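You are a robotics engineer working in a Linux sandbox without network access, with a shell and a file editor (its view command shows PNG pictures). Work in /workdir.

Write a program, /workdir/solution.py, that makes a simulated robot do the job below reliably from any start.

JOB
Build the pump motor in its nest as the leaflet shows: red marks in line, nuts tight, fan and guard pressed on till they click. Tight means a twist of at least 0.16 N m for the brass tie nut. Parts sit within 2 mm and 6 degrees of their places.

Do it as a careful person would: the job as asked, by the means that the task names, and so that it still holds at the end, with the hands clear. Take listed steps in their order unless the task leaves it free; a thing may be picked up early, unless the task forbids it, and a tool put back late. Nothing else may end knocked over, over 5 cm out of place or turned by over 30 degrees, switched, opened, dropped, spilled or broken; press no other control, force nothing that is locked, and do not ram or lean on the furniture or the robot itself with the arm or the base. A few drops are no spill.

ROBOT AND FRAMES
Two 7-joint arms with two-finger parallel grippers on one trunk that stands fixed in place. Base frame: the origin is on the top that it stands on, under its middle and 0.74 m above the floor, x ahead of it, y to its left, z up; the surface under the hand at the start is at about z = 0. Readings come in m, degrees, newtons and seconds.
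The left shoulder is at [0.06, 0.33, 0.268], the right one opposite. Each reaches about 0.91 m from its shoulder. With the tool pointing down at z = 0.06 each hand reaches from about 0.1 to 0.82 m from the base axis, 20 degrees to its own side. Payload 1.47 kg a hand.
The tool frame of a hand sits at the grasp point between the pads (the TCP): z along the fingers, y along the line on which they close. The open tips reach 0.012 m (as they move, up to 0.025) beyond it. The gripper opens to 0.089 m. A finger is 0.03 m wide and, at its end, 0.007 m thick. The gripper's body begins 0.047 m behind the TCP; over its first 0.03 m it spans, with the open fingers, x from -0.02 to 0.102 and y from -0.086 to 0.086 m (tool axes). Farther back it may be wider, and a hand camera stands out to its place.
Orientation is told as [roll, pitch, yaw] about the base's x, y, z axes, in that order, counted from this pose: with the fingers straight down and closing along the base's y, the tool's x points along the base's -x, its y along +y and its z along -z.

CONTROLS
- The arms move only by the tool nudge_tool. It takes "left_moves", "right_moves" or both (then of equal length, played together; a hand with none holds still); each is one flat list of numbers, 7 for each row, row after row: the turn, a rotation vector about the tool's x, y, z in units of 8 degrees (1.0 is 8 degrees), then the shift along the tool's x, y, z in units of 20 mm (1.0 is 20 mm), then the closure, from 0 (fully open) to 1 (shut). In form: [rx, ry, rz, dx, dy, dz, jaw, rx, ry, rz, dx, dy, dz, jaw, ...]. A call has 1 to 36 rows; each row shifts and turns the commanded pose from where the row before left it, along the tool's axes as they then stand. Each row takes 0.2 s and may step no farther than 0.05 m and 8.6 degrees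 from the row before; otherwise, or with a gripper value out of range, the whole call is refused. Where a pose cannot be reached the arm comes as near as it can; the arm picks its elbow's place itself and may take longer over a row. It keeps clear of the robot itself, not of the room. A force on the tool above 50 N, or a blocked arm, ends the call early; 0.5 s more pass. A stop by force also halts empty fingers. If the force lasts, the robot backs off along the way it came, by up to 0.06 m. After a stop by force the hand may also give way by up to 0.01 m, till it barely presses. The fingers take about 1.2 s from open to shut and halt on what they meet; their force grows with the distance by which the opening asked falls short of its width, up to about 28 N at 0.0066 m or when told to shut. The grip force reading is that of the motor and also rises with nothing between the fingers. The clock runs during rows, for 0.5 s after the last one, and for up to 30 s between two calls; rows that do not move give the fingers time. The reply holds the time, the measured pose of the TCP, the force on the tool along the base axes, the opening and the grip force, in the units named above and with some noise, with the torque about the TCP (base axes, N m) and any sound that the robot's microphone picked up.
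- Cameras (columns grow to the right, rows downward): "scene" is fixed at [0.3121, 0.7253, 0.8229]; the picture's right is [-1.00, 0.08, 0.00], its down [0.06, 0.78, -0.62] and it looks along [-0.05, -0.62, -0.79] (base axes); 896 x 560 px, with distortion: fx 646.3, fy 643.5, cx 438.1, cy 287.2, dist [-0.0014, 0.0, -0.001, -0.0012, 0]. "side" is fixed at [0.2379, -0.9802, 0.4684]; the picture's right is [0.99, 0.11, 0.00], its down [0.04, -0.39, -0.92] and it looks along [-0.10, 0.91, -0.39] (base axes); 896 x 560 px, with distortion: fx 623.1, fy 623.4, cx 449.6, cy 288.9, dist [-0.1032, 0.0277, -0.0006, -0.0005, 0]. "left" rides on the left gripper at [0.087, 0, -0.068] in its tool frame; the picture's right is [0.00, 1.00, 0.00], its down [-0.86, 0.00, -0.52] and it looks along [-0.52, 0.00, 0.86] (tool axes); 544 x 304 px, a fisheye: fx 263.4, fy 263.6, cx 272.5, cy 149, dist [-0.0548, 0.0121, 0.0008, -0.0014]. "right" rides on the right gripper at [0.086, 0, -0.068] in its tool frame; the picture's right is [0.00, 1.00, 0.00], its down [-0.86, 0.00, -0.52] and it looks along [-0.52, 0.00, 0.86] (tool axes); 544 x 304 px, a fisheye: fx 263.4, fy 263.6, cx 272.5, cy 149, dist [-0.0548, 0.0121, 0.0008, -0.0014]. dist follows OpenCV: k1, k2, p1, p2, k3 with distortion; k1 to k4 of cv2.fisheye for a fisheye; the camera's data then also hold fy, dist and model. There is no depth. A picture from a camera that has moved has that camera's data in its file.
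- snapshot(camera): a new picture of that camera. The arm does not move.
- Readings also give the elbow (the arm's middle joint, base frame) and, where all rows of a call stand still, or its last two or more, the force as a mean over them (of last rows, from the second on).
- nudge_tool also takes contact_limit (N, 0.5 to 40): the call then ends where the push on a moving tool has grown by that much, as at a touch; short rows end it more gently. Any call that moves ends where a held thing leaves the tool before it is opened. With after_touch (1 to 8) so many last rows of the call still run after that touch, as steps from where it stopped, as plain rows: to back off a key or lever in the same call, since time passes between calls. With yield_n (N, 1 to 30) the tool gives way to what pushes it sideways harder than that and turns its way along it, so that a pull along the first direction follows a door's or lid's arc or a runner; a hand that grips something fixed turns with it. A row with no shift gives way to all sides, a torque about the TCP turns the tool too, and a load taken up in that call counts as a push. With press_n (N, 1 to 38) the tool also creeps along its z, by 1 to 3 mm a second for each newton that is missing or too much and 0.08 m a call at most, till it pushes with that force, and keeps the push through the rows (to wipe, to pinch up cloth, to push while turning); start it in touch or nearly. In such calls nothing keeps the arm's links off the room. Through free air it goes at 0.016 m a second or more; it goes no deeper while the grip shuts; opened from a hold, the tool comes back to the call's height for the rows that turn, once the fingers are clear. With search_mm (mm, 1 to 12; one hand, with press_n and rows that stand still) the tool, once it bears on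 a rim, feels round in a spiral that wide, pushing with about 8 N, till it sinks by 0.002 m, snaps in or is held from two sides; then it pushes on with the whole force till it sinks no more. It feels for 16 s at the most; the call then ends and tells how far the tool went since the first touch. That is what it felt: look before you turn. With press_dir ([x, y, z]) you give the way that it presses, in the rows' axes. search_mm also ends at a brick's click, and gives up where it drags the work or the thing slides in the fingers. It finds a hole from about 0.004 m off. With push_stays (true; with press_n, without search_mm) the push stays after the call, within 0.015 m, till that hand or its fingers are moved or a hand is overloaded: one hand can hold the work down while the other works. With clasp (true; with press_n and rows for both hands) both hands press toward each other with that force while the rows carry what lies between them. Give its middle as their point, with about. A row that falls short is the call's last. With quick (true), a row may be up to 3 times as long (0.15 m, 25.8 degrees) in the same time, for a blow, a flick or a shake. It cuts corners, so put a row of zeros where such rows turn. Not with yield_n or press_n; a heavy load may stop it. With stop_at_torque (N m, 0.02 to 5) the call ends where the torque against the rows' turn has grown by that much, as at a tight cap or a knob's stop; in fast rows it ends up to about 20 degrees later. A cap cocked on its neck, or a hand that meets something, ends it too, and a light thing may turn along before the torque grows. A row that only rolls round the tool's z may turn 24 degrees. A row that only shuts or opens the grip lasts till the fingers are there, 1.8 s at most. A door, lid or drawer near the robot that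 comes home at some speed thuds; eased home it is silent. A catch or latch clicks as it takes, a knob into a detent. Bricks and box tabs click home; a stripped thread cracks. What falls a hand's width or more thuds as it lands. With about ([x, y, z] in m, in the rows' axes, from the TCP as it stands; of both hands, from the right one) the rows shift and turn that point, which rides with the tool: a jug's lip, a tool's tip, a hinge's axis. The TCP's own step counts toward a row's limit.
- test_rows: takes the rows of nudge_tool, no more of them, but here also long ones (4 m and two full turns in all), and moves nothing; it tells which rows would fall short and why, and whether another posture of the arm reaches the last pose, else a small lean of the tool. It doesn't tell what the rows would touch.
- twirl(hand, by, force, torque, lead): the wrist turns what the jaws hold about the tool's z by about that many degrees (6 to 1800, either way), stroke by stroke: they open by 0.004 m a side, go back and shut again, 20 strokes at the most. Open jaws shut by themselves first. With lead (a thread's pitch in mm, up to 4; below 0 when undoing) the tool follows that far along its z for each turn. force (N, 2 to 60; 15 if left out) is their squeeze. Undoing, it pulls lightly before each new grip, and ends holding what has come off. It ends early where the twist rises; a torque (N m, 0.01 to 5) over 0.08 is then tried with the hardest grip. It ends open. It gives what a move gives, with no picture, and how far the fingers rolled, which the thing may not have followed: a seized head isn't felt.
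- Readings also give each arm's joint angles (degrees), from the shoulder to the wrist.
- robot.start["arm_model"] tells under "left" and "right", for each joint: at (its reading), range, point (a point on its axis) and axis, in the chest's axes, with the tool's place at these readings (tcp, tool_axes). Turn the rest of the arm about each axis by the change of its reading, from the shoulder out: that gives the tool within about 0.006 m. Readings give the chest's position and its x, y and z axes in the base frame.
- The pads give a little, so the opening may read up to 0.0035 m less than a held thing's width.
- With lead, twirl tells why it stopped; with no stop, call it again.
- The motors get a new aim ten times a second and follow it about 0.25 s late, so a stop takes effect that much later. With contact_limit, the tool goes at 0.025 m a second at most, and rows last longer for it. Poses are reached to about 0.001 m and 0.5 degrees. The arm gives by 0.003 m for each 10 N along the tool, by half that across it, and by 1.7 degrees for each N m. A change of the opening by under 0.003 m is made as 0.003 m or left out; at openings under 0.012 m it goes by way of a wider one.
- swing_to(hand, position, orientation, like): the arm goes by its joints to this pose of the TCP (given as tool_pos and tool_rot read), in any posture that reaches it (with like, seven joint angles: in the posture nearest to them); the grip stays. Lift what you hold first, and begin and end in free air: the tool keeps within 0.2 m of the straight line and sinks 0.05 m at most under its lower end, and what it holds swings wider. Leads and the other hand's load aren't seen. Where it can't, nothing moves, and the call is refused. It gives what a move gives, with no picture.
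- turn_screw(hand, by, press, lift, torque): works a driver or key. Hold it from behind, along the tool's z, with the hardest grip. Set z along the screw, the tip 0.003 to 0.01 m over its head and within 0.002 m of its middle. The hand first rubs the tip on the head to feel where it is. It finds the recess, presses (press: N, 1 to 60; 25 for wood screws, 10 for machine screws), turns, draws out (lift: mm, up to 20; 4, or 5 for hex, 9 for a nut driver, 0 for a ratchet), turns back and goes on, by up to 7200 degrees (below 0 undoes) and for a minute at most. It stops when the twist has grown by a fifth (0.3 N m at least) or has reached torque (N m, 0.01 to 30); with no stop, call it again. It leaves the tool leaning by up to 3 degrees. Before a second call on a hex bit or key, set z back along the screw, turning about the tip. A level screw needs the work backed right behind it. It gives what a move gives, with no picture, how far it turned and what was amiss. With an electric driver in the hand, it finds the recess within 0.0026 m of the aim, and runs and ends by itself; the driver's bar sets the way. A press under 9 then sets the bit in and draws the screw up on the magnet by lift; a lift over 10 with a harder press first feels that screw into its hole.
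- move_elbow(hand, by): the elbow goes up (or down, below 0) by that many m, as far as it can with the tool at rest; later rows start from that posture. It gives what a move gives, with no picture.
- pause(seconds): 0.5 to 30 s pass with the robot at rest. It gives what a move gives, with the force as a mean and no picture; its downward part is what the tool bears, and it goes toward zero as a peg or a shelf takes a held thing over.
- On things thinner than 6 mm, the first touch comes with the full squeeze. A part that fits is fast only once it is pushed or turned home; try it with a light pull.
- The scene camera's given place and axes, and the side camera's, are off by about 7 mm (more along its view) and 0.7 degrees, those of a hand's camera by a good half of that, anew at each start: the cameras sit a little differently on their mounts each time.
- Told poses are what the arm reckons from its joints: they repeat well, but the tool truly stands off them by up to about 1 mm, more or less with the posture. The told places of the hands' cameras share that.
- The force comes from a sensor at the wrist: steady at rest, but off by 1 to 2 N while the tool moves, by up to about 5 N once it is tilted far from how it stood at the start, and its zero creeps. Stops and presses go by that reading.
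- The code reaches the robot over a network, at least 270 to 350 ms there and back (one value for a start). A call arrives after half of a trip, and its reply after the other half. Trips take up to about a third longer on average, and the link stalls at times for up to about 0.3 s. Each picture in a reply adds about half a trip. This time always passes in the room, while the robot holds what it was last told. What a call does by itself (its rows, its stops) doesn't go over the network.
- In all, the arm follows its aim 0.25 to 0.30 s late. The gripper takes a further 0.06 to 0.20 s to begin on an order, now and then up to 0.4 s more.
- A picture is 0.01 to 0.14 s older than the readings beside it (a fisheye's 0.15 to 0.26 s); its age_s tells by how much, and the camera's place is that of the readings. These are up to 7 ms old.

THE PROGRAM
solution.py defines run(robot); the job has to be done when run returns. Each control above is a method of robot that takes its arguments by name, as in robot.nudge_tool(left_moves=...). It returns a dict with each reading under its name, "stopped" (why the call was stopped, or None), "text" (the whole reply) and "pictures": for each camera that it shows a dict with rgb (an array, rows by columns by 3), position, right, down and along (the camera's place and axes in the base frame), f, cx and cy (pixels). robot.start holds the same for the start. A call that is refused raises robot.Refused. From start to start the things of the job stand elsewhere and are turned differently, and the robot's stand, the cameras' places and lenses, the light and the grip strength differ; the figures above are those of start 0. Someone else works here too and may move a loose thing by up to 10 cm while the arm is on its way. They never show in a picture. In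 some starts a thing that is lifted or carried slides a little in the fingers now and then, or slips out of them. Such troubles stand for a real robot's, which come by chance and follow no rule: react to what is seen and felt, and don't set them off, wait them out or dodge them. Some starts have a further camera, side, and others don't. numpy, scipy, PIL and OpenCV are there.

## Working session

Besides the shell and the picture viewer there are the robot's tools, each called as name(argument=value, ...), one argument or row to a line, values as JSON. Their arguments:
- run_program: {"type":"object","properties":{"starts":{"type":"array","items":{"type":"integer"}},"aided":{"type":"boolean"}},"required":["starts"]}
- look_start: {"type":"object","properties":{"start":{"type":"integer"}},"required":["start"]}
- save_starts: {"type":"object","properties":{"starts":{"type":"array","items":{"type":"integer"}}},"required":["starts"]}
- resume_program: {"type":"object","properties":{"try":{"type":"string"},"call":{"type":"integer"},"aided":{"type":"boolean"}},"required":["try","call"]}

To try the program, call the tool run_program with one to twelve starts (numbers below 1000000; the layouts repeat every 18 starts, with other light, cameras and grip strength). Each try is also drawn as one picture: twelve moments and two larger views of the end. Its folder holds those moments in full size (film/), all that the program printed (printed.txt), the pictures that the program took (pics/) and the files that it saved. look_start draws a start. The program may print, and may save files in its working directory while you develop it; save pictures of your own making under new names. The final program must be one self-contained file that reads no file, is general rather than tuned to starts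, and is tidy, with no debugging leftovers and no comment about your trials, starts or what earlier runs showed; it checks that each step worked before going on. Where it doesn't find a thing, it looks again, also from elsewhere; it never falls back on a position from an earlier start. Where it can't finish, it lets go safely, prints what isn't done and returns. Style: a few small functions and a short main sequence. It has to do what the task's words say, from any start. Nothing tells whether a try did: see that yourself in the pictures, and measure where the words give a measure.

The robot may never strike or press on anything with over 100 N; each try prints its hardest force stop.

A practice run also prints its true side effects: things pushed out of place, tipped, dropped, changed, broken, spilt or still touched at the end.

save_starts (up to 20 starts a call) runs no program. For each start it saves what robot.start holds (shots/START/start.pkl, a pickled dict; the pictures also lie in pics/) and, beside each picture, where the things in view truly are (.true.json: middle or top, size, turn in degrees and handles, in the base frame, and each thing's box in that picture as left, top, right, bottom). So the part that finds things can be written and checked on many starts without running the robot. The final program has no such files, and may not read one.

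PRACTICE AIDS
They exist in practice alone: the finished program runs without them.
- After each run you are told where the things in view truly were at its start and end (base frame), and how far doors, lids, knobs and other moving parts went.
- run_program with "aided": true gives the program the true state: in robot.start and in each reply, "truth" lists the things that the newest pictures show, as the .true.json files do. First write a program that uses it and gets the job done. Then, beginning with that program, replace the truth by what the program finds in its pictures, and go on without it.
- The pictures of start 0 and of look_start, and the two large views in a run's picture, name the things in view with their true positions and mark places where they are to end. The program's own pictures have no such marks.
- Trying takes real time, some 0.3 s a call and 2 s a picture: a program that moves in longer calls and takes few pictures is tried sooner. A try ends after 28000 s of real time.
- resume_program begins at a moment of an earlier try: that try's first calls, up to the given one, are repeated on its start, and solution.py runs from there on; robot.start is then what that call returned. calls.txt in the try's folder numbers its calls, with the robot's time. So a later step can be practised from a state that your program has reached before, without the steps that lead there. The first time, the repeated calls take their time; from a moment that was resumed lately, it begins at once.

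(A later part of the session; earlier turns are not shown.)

View /workdir/v/m0.png

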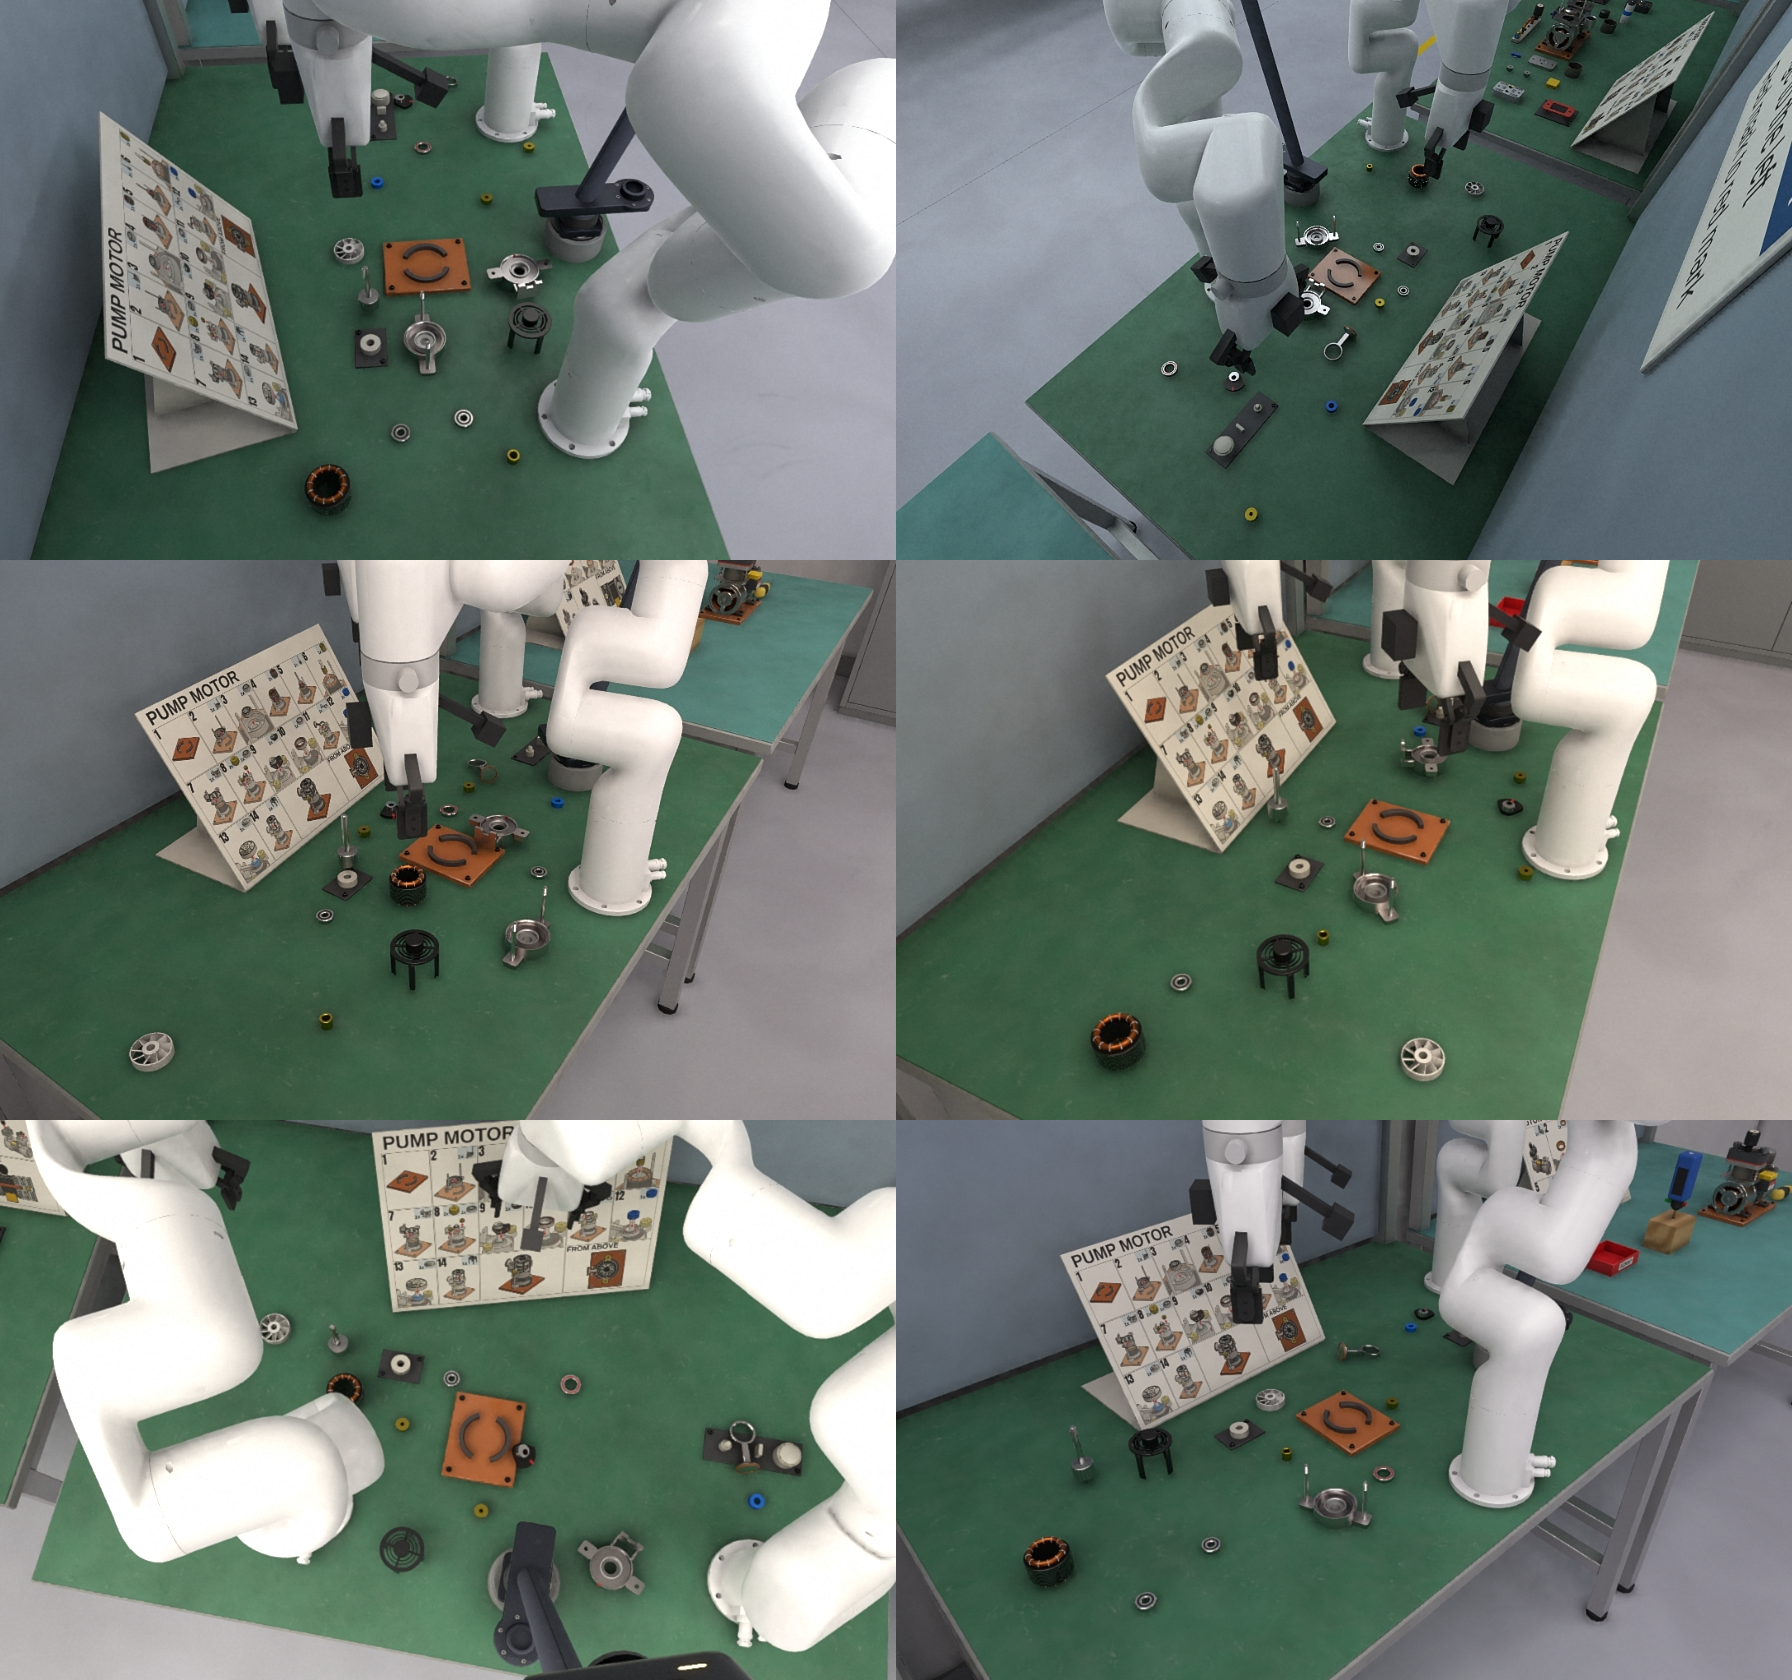

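look_start(
  start=2,
)

```text
clock: 0.0
left_tool_pos: [0.3905, 0.4617, 0.2833]
left_tool_rot: [0.0, 0.0, -0.1]
left_wrist_force: [0.0, 0.0, 0.0]
left_moment: [0.0, 0.0, 0.0]
left_finger_gap: 0.0889
left_gripper_force: 0.1
left_joint angles: [-56.2, -27.6, 28.4, 130.6, 13.2, 74.5, 145.8]
left_elbow: [0.0281, 0.2369, 0.549]
right_tool_pos: [0.386, 0.0658, 0.3139]
right_tool_rot: [0.0, 0.0, 0.0]
right_wrist_force: [0.0, 0.0, 0.0]
right_moment: [0.0, 0.0, 0.0]
right_finger_gap: 0.0889
right_gripper_force: 0.1
right_joint angles: [46.4, 6.6, 4.5, 94.9, -0.5, 78.5, -129.1]
right_elbow: [0.116, -0.2651, 0.5531]
chest position: [-0.0001, -0.0001, 0.2682]
chest axes: [[1.0, 0.0, 0.0], [0.0, 1.0, 0.0], [0.0, 0.0, 1.0]]
pictures: runs/002_start2/pics/000_scene.png, runs/002_start2/pics/000_right.png, runs/002_start2/pics/000_left.png, runs/002_start2/pics/000_side.png
```

View /workdir/v/m1.png

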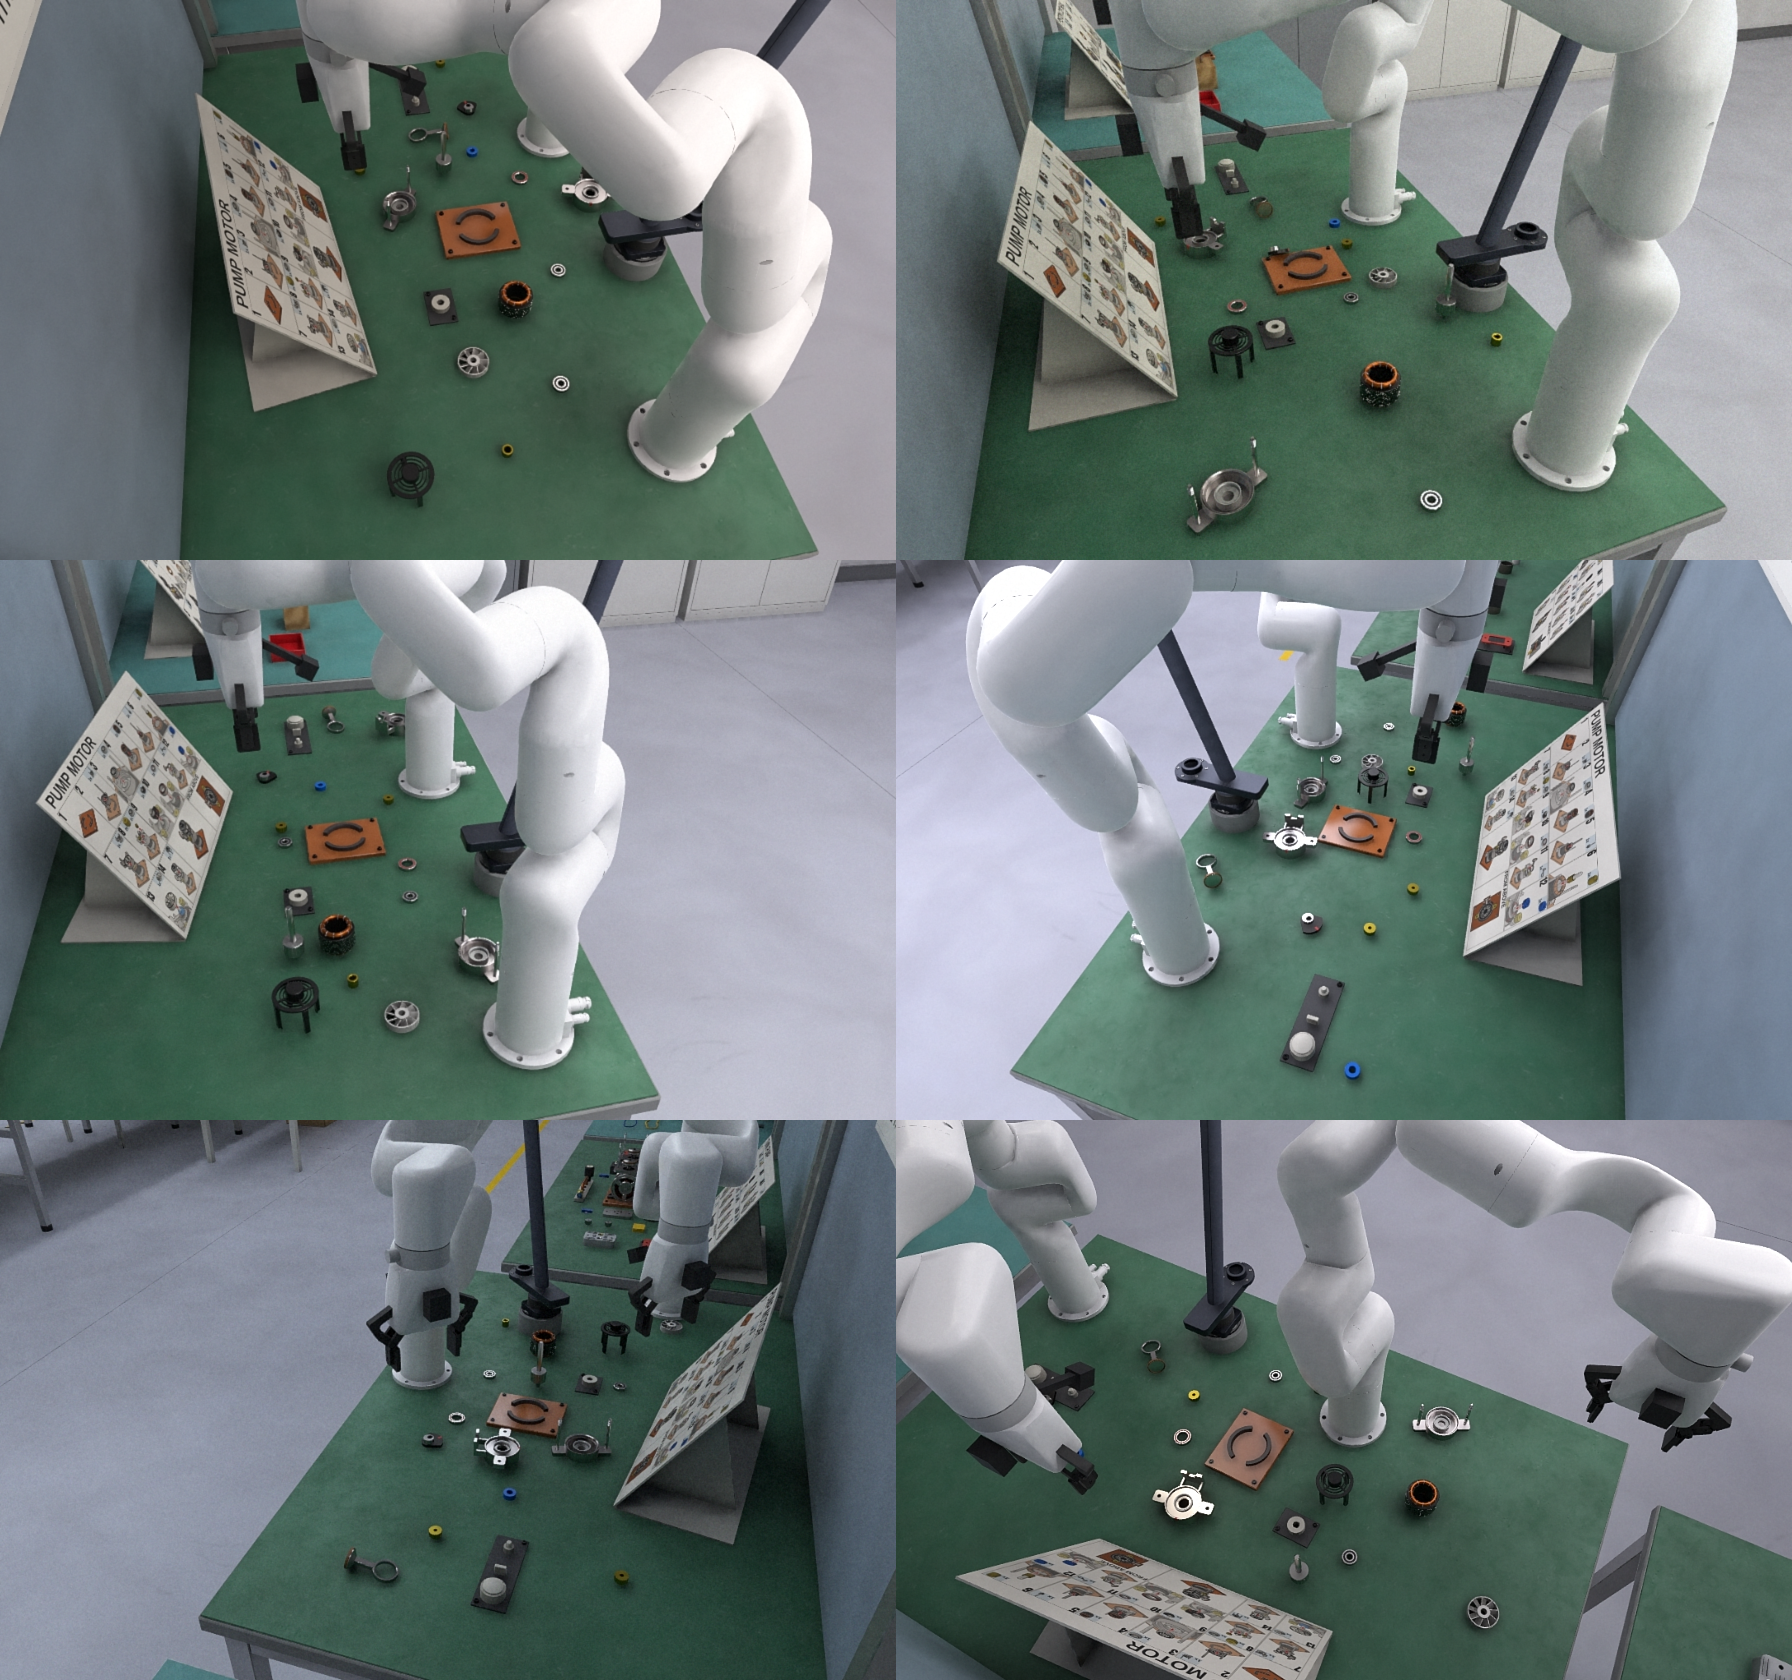

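View /workdir/v/m2.png

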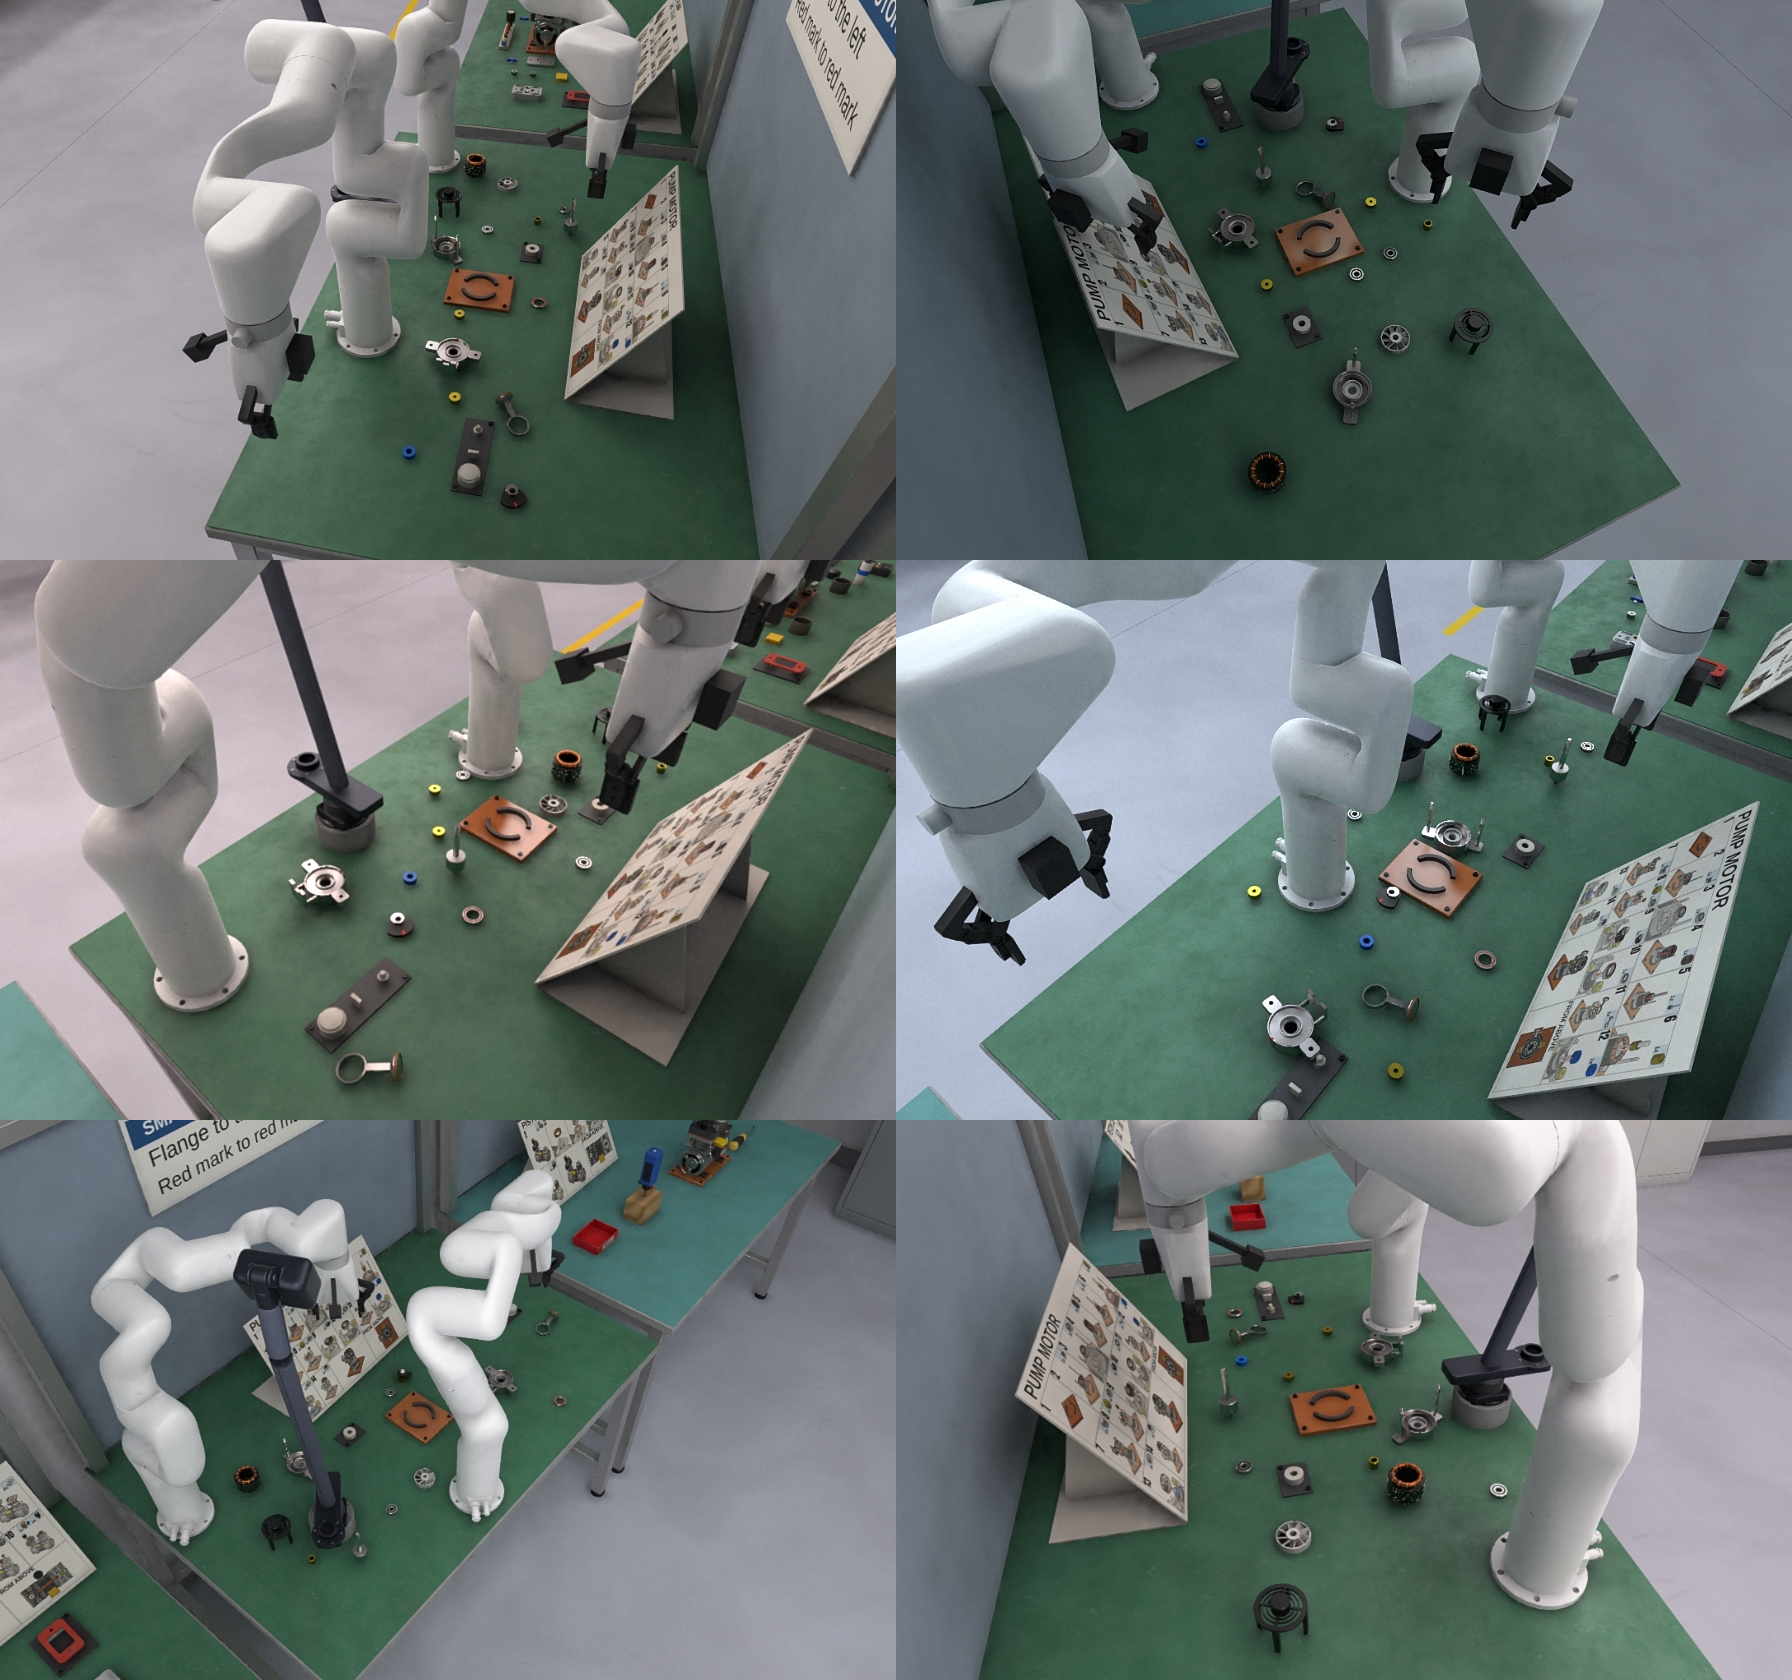

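```bash
cd /workdir; cat > solution.py <<'E'
import numpy as np, time, os, pickle
from scipy.spatial.transform import Rotation as Rot
from PIL import Image
R0=np.diag([-1.,1,-1])
def pose(r,h):
    return np.array(r[h+'_tool_pos']), Rot.from_euler('xyz',r[h+'_tool_rot'],degrees=True).as_matrix()@R0
def rows_to(p0,Ra,p1,Rb,jaw,step=0.04,dang=7.5):
    rv=Rot.from_matrix(Ra.T@Rb).as_rotvec()
    n=max(1,int(np.ceil(max(np.linalg.norm(p1-p0)/step,np.degrees(np.linalg.norm(rv))/dang))))
    out=[];R=Ra
    for i in range(n):
        out+=list(np.degrees(rv)/n/8)+list(R.T@(p1-p0)/n/0.02)+[jaw]
        R=R@Rot.from_rotvec(rv/n).as_matrix()
    return [float(x) for x in out]
def run(robot):
    print(os.getcwd(), os.listdir('.'), os.path.exists('/workdir/shots'), [a for a in dir(robot) if not a.startswith('_')])
    r=robot.start
    yaw=np.radians(13)
    u=np.array([np.sin(yaw),-np.cos(yaw),0])   # reading direction
    f=np.array([np.cos(yaw),np.sin(yaw),0])
    tilt=np.radians(54)
    up=f*np.cos(tilt)+np.array([0,0,np.sin(tilt)])
    nrm=-f*np.sin(tilt)+np.array([0,0,np.cos(tilt)])
    c=np.array([0.595,0.134,0.133])
    Rc=np.array([[0,1,0],[-0.856,0,-0.517],[-0.517,0,0.856]]).T
    h='left'
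    Rw=np.stack([-u,up,-nrm],1)
    R=Rw@Rc.T
    for a,b,d in [(0,0,0.22),(0,0.08,0.14),(-0.12,0.08,0.14),(-0.12,0,0.14),(0,0,0.14)]:
        cam=c+a*u+b*up+d*nrm
        p=cam-R@np.array([0.087,0,-0.068])
        p0,Ra=pose(r,h)
        t=time.time()
        r=robot.nudge_tool(left_moves=rows_to(p0,Ra,p,R,0.))
        print(time.time()-t, list(r['pictures']), r['text'], p)
        t=time.time()
        s=robot.snapshot(camera='left')
        print(time.time()-t, list(s['pictures']), s['text'], list(s.keys()))
E
```

```text
(no output)
```

run_program(
  starts=[0],
  aided=true,
)

```text
start 0: the program ran to its end; ended at 11 s after 10 calls; force stops 0; side effects: none; picture: runs/003_start0/film.png
truly, at the start (base frame, m): end shield middle [0.269, 0.192, 0.039], turned -180.0 degrees; black-sealed bearing middle [0.226, 0.32, 0.004], turned -42.0 degrees; black-sealed bearing middle [0.314, 0.334, 0.004], turned 141.0 degrees; small stator middle [0.408, 0.412, 0.023], turned -8.0 degrees; small rotor middle [0.349, 0.119, 0.053], turned 116.0 degrees; brass spacer middle [0.168, 0.384, 0.008], turned -127.0 degrees; flanged crankcase middle [0.106, 0.085, 0.023], turned -82.0 degrees; weighted eccentric middle [0.264, -0.411, 0.008], turned 167.0 degrees; red-sealed bearing middle [0.235, -0.261, 0.004], turned 129.0 degrees; piston rod middle [0.178, -0.459, 0.01], turned -143.0 degrees; blue collar middle [0.327, -0.168, 0.005], turned -54.0 degrees; brass tie nut middle [0.031, -0.24, 0.007], turned -6.0 degrees; brass tie nut middle [0.134, -0.105, 0.007], turned -85.0 degrees; white fan middle [0.38, -0.003, 0.007], turned -35.0 degrees; four-legged guard middle [0.116, 0.196, 0.033], turned 159.0 degrees; pump motor leaflet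 middle [0.595, 0.134, 0.133], turned -77.0 degrees
truly, at the end (base frame, m): end shield middle [0.269, 0.192, 0.039], turned -180.0 degrees; black-sealed bearing middle [0.226, 0.32, 0.004], turned -42.0 degrees; black-sealed bearing middle [0.314, 0.334, 0.004], turned 141.0 degrees; small stator middle [0.408, 0.412, 0.023], turned -8.0 degrees; small rotor middle [0.349, 0.119, 0.053], turned 116.0 degrees; brass spacer middle [0.168, 0.384, 0.008], turned -127.0 degrees; flanged crankcase middle [0.106, 0.085, 0.023], turned -82.0 degrees; weighted eccentric middle [0.264, -0.411, 0.008], turned 167.0 degrees; red-sealed bearing middle [0.235, -0.261, 0.004], turned 129.0 degrees; piston rod middle [0.178, -0.459, 0.01], turned -143.0 degrees; blue collar middle [0.327, -0.168, 0.005], turned -54.0 degrees; brass tie nut middle [0.031, -0.24, 0.007], turned -6.0 degrees; brass tie nut middle [0.134, -0.105, 0.007], turned -85.0 degrees; white fan middle [0.38, -0.003, 0.007], turned -35.0 degrees; four-legged guard middle [0.116, 0.196, 0.033], turned 159.0 degrees; pump motor leaflet middle [0.609, 0.15, 0.133], turned -77.0 degrees
_joint angles: [32.8, 1.0, -23.2, 119.7, -13.0, 38.5, -149.1]
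left_elbow: [0.116, 0.318, 0.56]
right_tool_pos: [0.4445, -0.1285, 0.2873]
right_tool_rot: [0.1, 0.0, 0.0]
right_wrist_force: [-0.1, 0.1, 0.0]
right_moment: [-0.01, -0.01, 0.0]
right_finger_gap: 0.0888
right_gripper_force: 0.0
right_joint angles: [52.3, -9.4, -22.9, 116.4, -3.8, 72.2, -149.2]
right_elbow: [0.0759, -0.342, 0.5649]
left joints allow a turn about the tool's z of: [20.0, -320.0]
chest position: [-0.0001, 0.0, 0.2679]
chest axes: [[1.0, 0.0001, 0.0], [-0.0001, 1.0, 0.0], [0.0, 0.0, 1.0]] [0.60732155 0.26000115 0.25116681]
2.6780800819396973 ['left'] taken ['stopped', 'text', 'taken', 'truth', 'pictures']
1.649582862854004 [] clock: 8.0
left_tool_pos: [0.5623, 0.2495, 0.1866]
left_tool_rot: [0.0, -23.2, 13.1]
left_wrist_force: [-0.3, 0.2, -0.1]
left_moment: [-0.01, -0.06, -0.04]
left_finger_gap: 0.0888
left_gripper_force: 0.1
left_joint angles: [32.9, -1.6, -21.8, 133.5, -21.3, 28.2, -138.9]
left_elbow: [0.104, 0.3251, 0.5619]
right_tool_pos: [0.4445, -0.1286, 0.2874]
right_tool_rot: [0.1, 0.0, 0.0]
right_wrist_force: [0.0, 0.0, 0.0]
right_moment: [0.0, 0.0, 0.0]
right_finger_gap: 0.0888
right_gripper_force: 0.1
right_joint angles: [52.3, -9.4, -22.9, 116.4, -3.8, 72.2, -149.2]
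right_elbow: [0.076, -0.343, 0.5649]
left joints allow a turn about the tool's z of: [30.0, -310.0]
chest position: [-0.0001, 0.0, 0.2679]
chest axes: [[1.0, 0.0, 0.0], [0.0, 1.0, 0.0], [0.0, 0.0, 1.0]] [0.56150392 0.24942331 0.18644545]
1.7619872093200684 ['left'] taken ['stopped', 'text', 'taken', 'truth', 'pictures']
1.9416649341583252 [] clock: 10.0
left_tool_pos: [0.5891, 0.1337, 0.1859]
left_tool_rot: [0.2, -22.6, 13.4]
left_wrist_force: [0.4, 0.3, 0.1]
left_moment: [-0.03, 0.01, -0.03]
left_finger_gap: 0.0888
left_gripper_force: 0.0
left_joint angles: [42.6, 10.2, -19.6, 118.8, -18.1, 34.8, -129.3]
left_elbow: [0.1461, 0.275, 0.548]
right_tool_pos: [0.4445, -0.1286, 0.2874]
right_tool_rot: [0.0, 0.0, 0.0]
right_wrist_force: [-0.1, 0.0, 0.0]
right_moment: [0.0, -0.01, 0.0]
right_finger_gap: 0.0888
right_gripper_force: 0.1
right_joint angles: [52.3, -9.4, -22.9, 116.4, -3.8, 72.3, -149.2]
right_elbow: [0.076, -0.3419, 0.5652]
left joints allow a turn about the tool's z of: [50.0, -360.0]
chest position: [-0.0001, 0.0, 0.2679]
chest axes: [[1.0, 0.0, 0.0], [0.0, 1.0, 0.0], [0.0, 0.0, 1.0]] [0.58849805 0.13249891 0.18644545]
1.7883250713348389 ['left'] taken ['stopped', 'text', 'taken', 'truth', 'pictures']
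```

```bash
cd /workdir; ls -R runs/003_start0; cat runs/003_start0/calls.txt; grep -E "^[0-9]|left_wrist|left_tool_pos|^/" runs/003_start0/printed.txt; head -3 runs/003_start0/printed.txt; for f in runs/003_start0/pics/*true.json; do echo $f; python3 -c "
import json,sys
d=json.load(open('$f')); print(d['time_s'],[t['centre'] for t in d['things'] if 'leaf' in t['name']])"; done
```

```text
runs/003_start0:
calls.txt
film
film.png
pics
printed.txt
solution.py

runs/003_start0/film:
00_0s.png
01_0s.png
02_0s.png
03_6s.png
04_6s.png
05_6s.png
06_6s.png
07_6s.png
08_6s.png
09_11s.png
10_11s.png
11_11s.png

runs/003_start0/pics:
000_left.json
000_left.png
000_right.json
000_right.png
000_scene.json
000_scene.png
000_side.json
000_side.png
002_left.json
002_left.png
004_left.json
004_left.png
007_left.json
007_left.png
009_left.json
009_left.png
011_left.json
011_left.png
1 2.0 s nudge_tool
2 2.4 s snapshot
3 4.1 s nudge_tool
4 4.4 s snapshot
5 6.1 s nudge_tool
6 6.5 s snapshot
7 8.0 s nudge_tool
8 8.3 s snapshot
9 10.0 s nudge_tool
10 10.3 s snapshot
/workdir/runs/003_start0 ['.link', 'solution.py', 'printed.txt', 'pics'] True ['Refused', 'start']
2.317206621170044 [] clock: 2.0
left_tool_pos: [0.5254, 0.1183, 0.2327]
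left_wrist_force: [-0.3, 0.1, -0.5]
2.161583185195923 ['left'] taken ['stopped', 'text', 'taken', 'truth', 'pictures']
1.870568037033081 [] clock: 4.1
left_tool_pos: [0.6346, 0.1432, 0.2528]
left_wrist_force: [-1.8, 0.9, 0.5]
1.8625695705413818 ['left'] taken ['stopped', 'text', 'taken', 'truth', 'pictures']
2.6660752296447754 [] clock: 6.1
left_tool_pos: [0.6072, 0.2589, 0.2505]
left_wrist_force: [0.0, -0.1, -0.1]
2.6780800819396973 ['left'] taken ['stopped', 'text', 'taken', 'truth', 'pictures']
1.649582862854004 [] clock: 8.0
left_tool_pos: [0.5623, 0.2495, 0.1866]
left_wrist_force: [-0.3, 0.2, -0.1]
1.7619872093200684 ['left'] taken ['stopped', 'text', 'taken', 'truth', 'pictures']
1.9416649341583252 [] clock: 10.0
left_tool_pos: [0.5891, 0.1337, 0.1859]
left_wrist_force: [0.4, 0.3, 0.1]
1.7883250713348389 ['left'] taken ['stopped', 'text', 'taken', 'truth', 'pictures']
/workdir/runs/003_start0 ['.link', 'solution.py', 'printed.txt', 'pics'] True ['Refused', 'start']
2.317206621170044 [] clock: 2.0
left_tool_pos: [0.5254, 0.1183, 0.2327]
runs/003_start0/pics/*true.jsonTraceback (most recent call last):
  File "<string>", line 3, in <module>
    d=json.load(open('runs/003_start0/pics/*true.json')); print(d['time_s'],[t['centre'] for t in d['things'] if 'leaf' in t['name']])
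                ~~~~^^^^^^^^^^^^^^^^^^^^^^^^^^^^^^^^^^^
FileNotFoundError: [Errno 2] No such file or directory: 'runs/003_start0/pics/*true.json'
```

View /workdir/runs/003_start0/film.png

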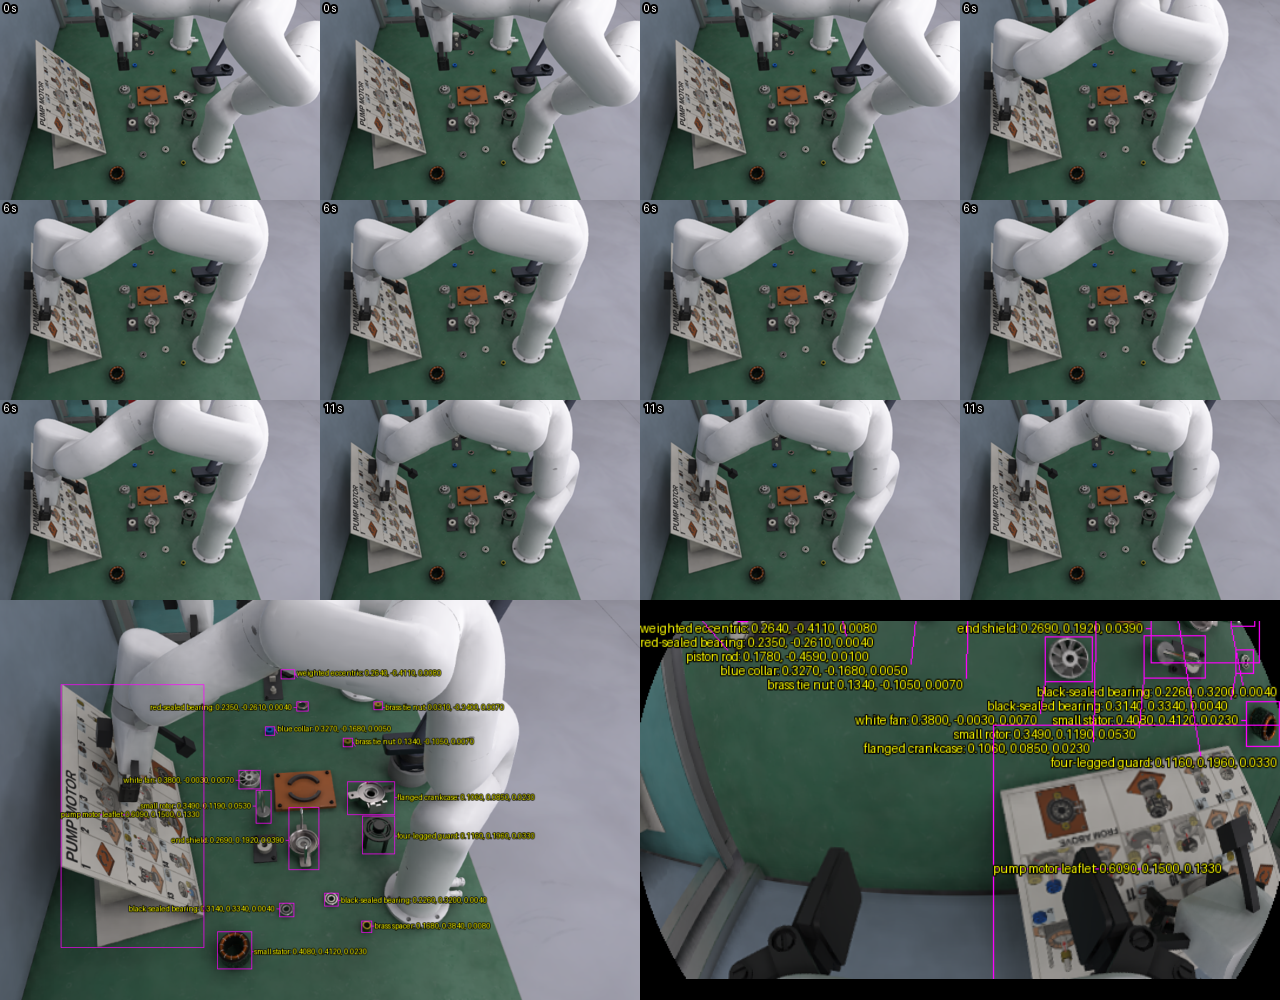

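```bash
cd /workdir; cat > devlib.py <<'E'
import numpy as np, cv2, json, glob, pickle
from PIL import Image
def load(path):
    d=json.load(open(path.replace('.png','.json')))
    for k in ('position','right','down','along','dist'): d[k]=np.array(d[k],float)
    d['rgb']=np.array(Image.open(path).convert('RGB'))
    return d
def proj(c,P):
    P=np.asarray(P,float)
    q=(P-c['position'])@np.stack([c['right'],c['down'],c['along']],1)
    x,y,z=q[...,0],q[...,1],q[...,2]; k=c['dist']
    if c['model']=='fisheye':
        r=np.hypot(x,y)+1e-12; t=np.arctan2(r,z); t2=t*t
        s=t*(1+t2*(k[0]+t2*(k[1]+t2*(k[2]+t2*k[3]))))/r
        return np.stack([c['f']*x*s+c['cx'],c['fy']*y*s+c['cy']],-1)
    x=x/z;y=y/z;r2=x*x+y*y;g=1+r2*(k[0]+r2*(k[1]+r2*k[4]))
    return np.stack([c['f']*(x*g+2*k[2]*x*y+k[3]*(r2+2*x*x))+c['cx'],c['fy']*(y*g+k[2]*(r2+2*y*y)+2*k[3]*x*y)+c['cy']],-1)
def plane(c,o,u,v,w,h,res,interp=cv2.INTER_CUBIC):
    a,b=np.meshgrid((np.arange(w)-(w-1)/2)*res,(np.arange(h)-(h-1)/2)*res)
    m=proj(c,np.array(o)+a[...,None]*np.array(u)+b[...,None]*np.array(v)).astype(np.float32)
    return cv2.remap(c['rgb'],m[...,0],m[...,1],interp)
def sheet(ims,cols,out,scale=1):
    ims=[cv2.resize(i,None,fx=scale,fy=scale,interpolation=cv2.INTER_CUBIC) if scale!=1 else i for i in ims]
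    h=max(i.shape[0] for i in ims); w=max(i.shape[1] for i in ims)
    S=np.zeros((h*((len(ims)+cols-1)//cols),w*cols,3),np.uint8)
    for n,i in enumerate(ims):
        if i.ndim==2: i=np.dstack([i]*3)
        S[n//cols*h:n//cols*h+i.shape[0],n%cols*w:n%cols*w+i.shape[1]]=i
    Image.fromarray(S).save(out)
E
python3 -c "
from devlib import *
fs=sorted(glob.glob('runs/003_start0/pics/0*_left.png'))[1:]
sheet([load(f)['rgb'][::-1,::-1].copy() for f in fs],2,'v/a.png',1.8)"
```

```text
(no output)
```

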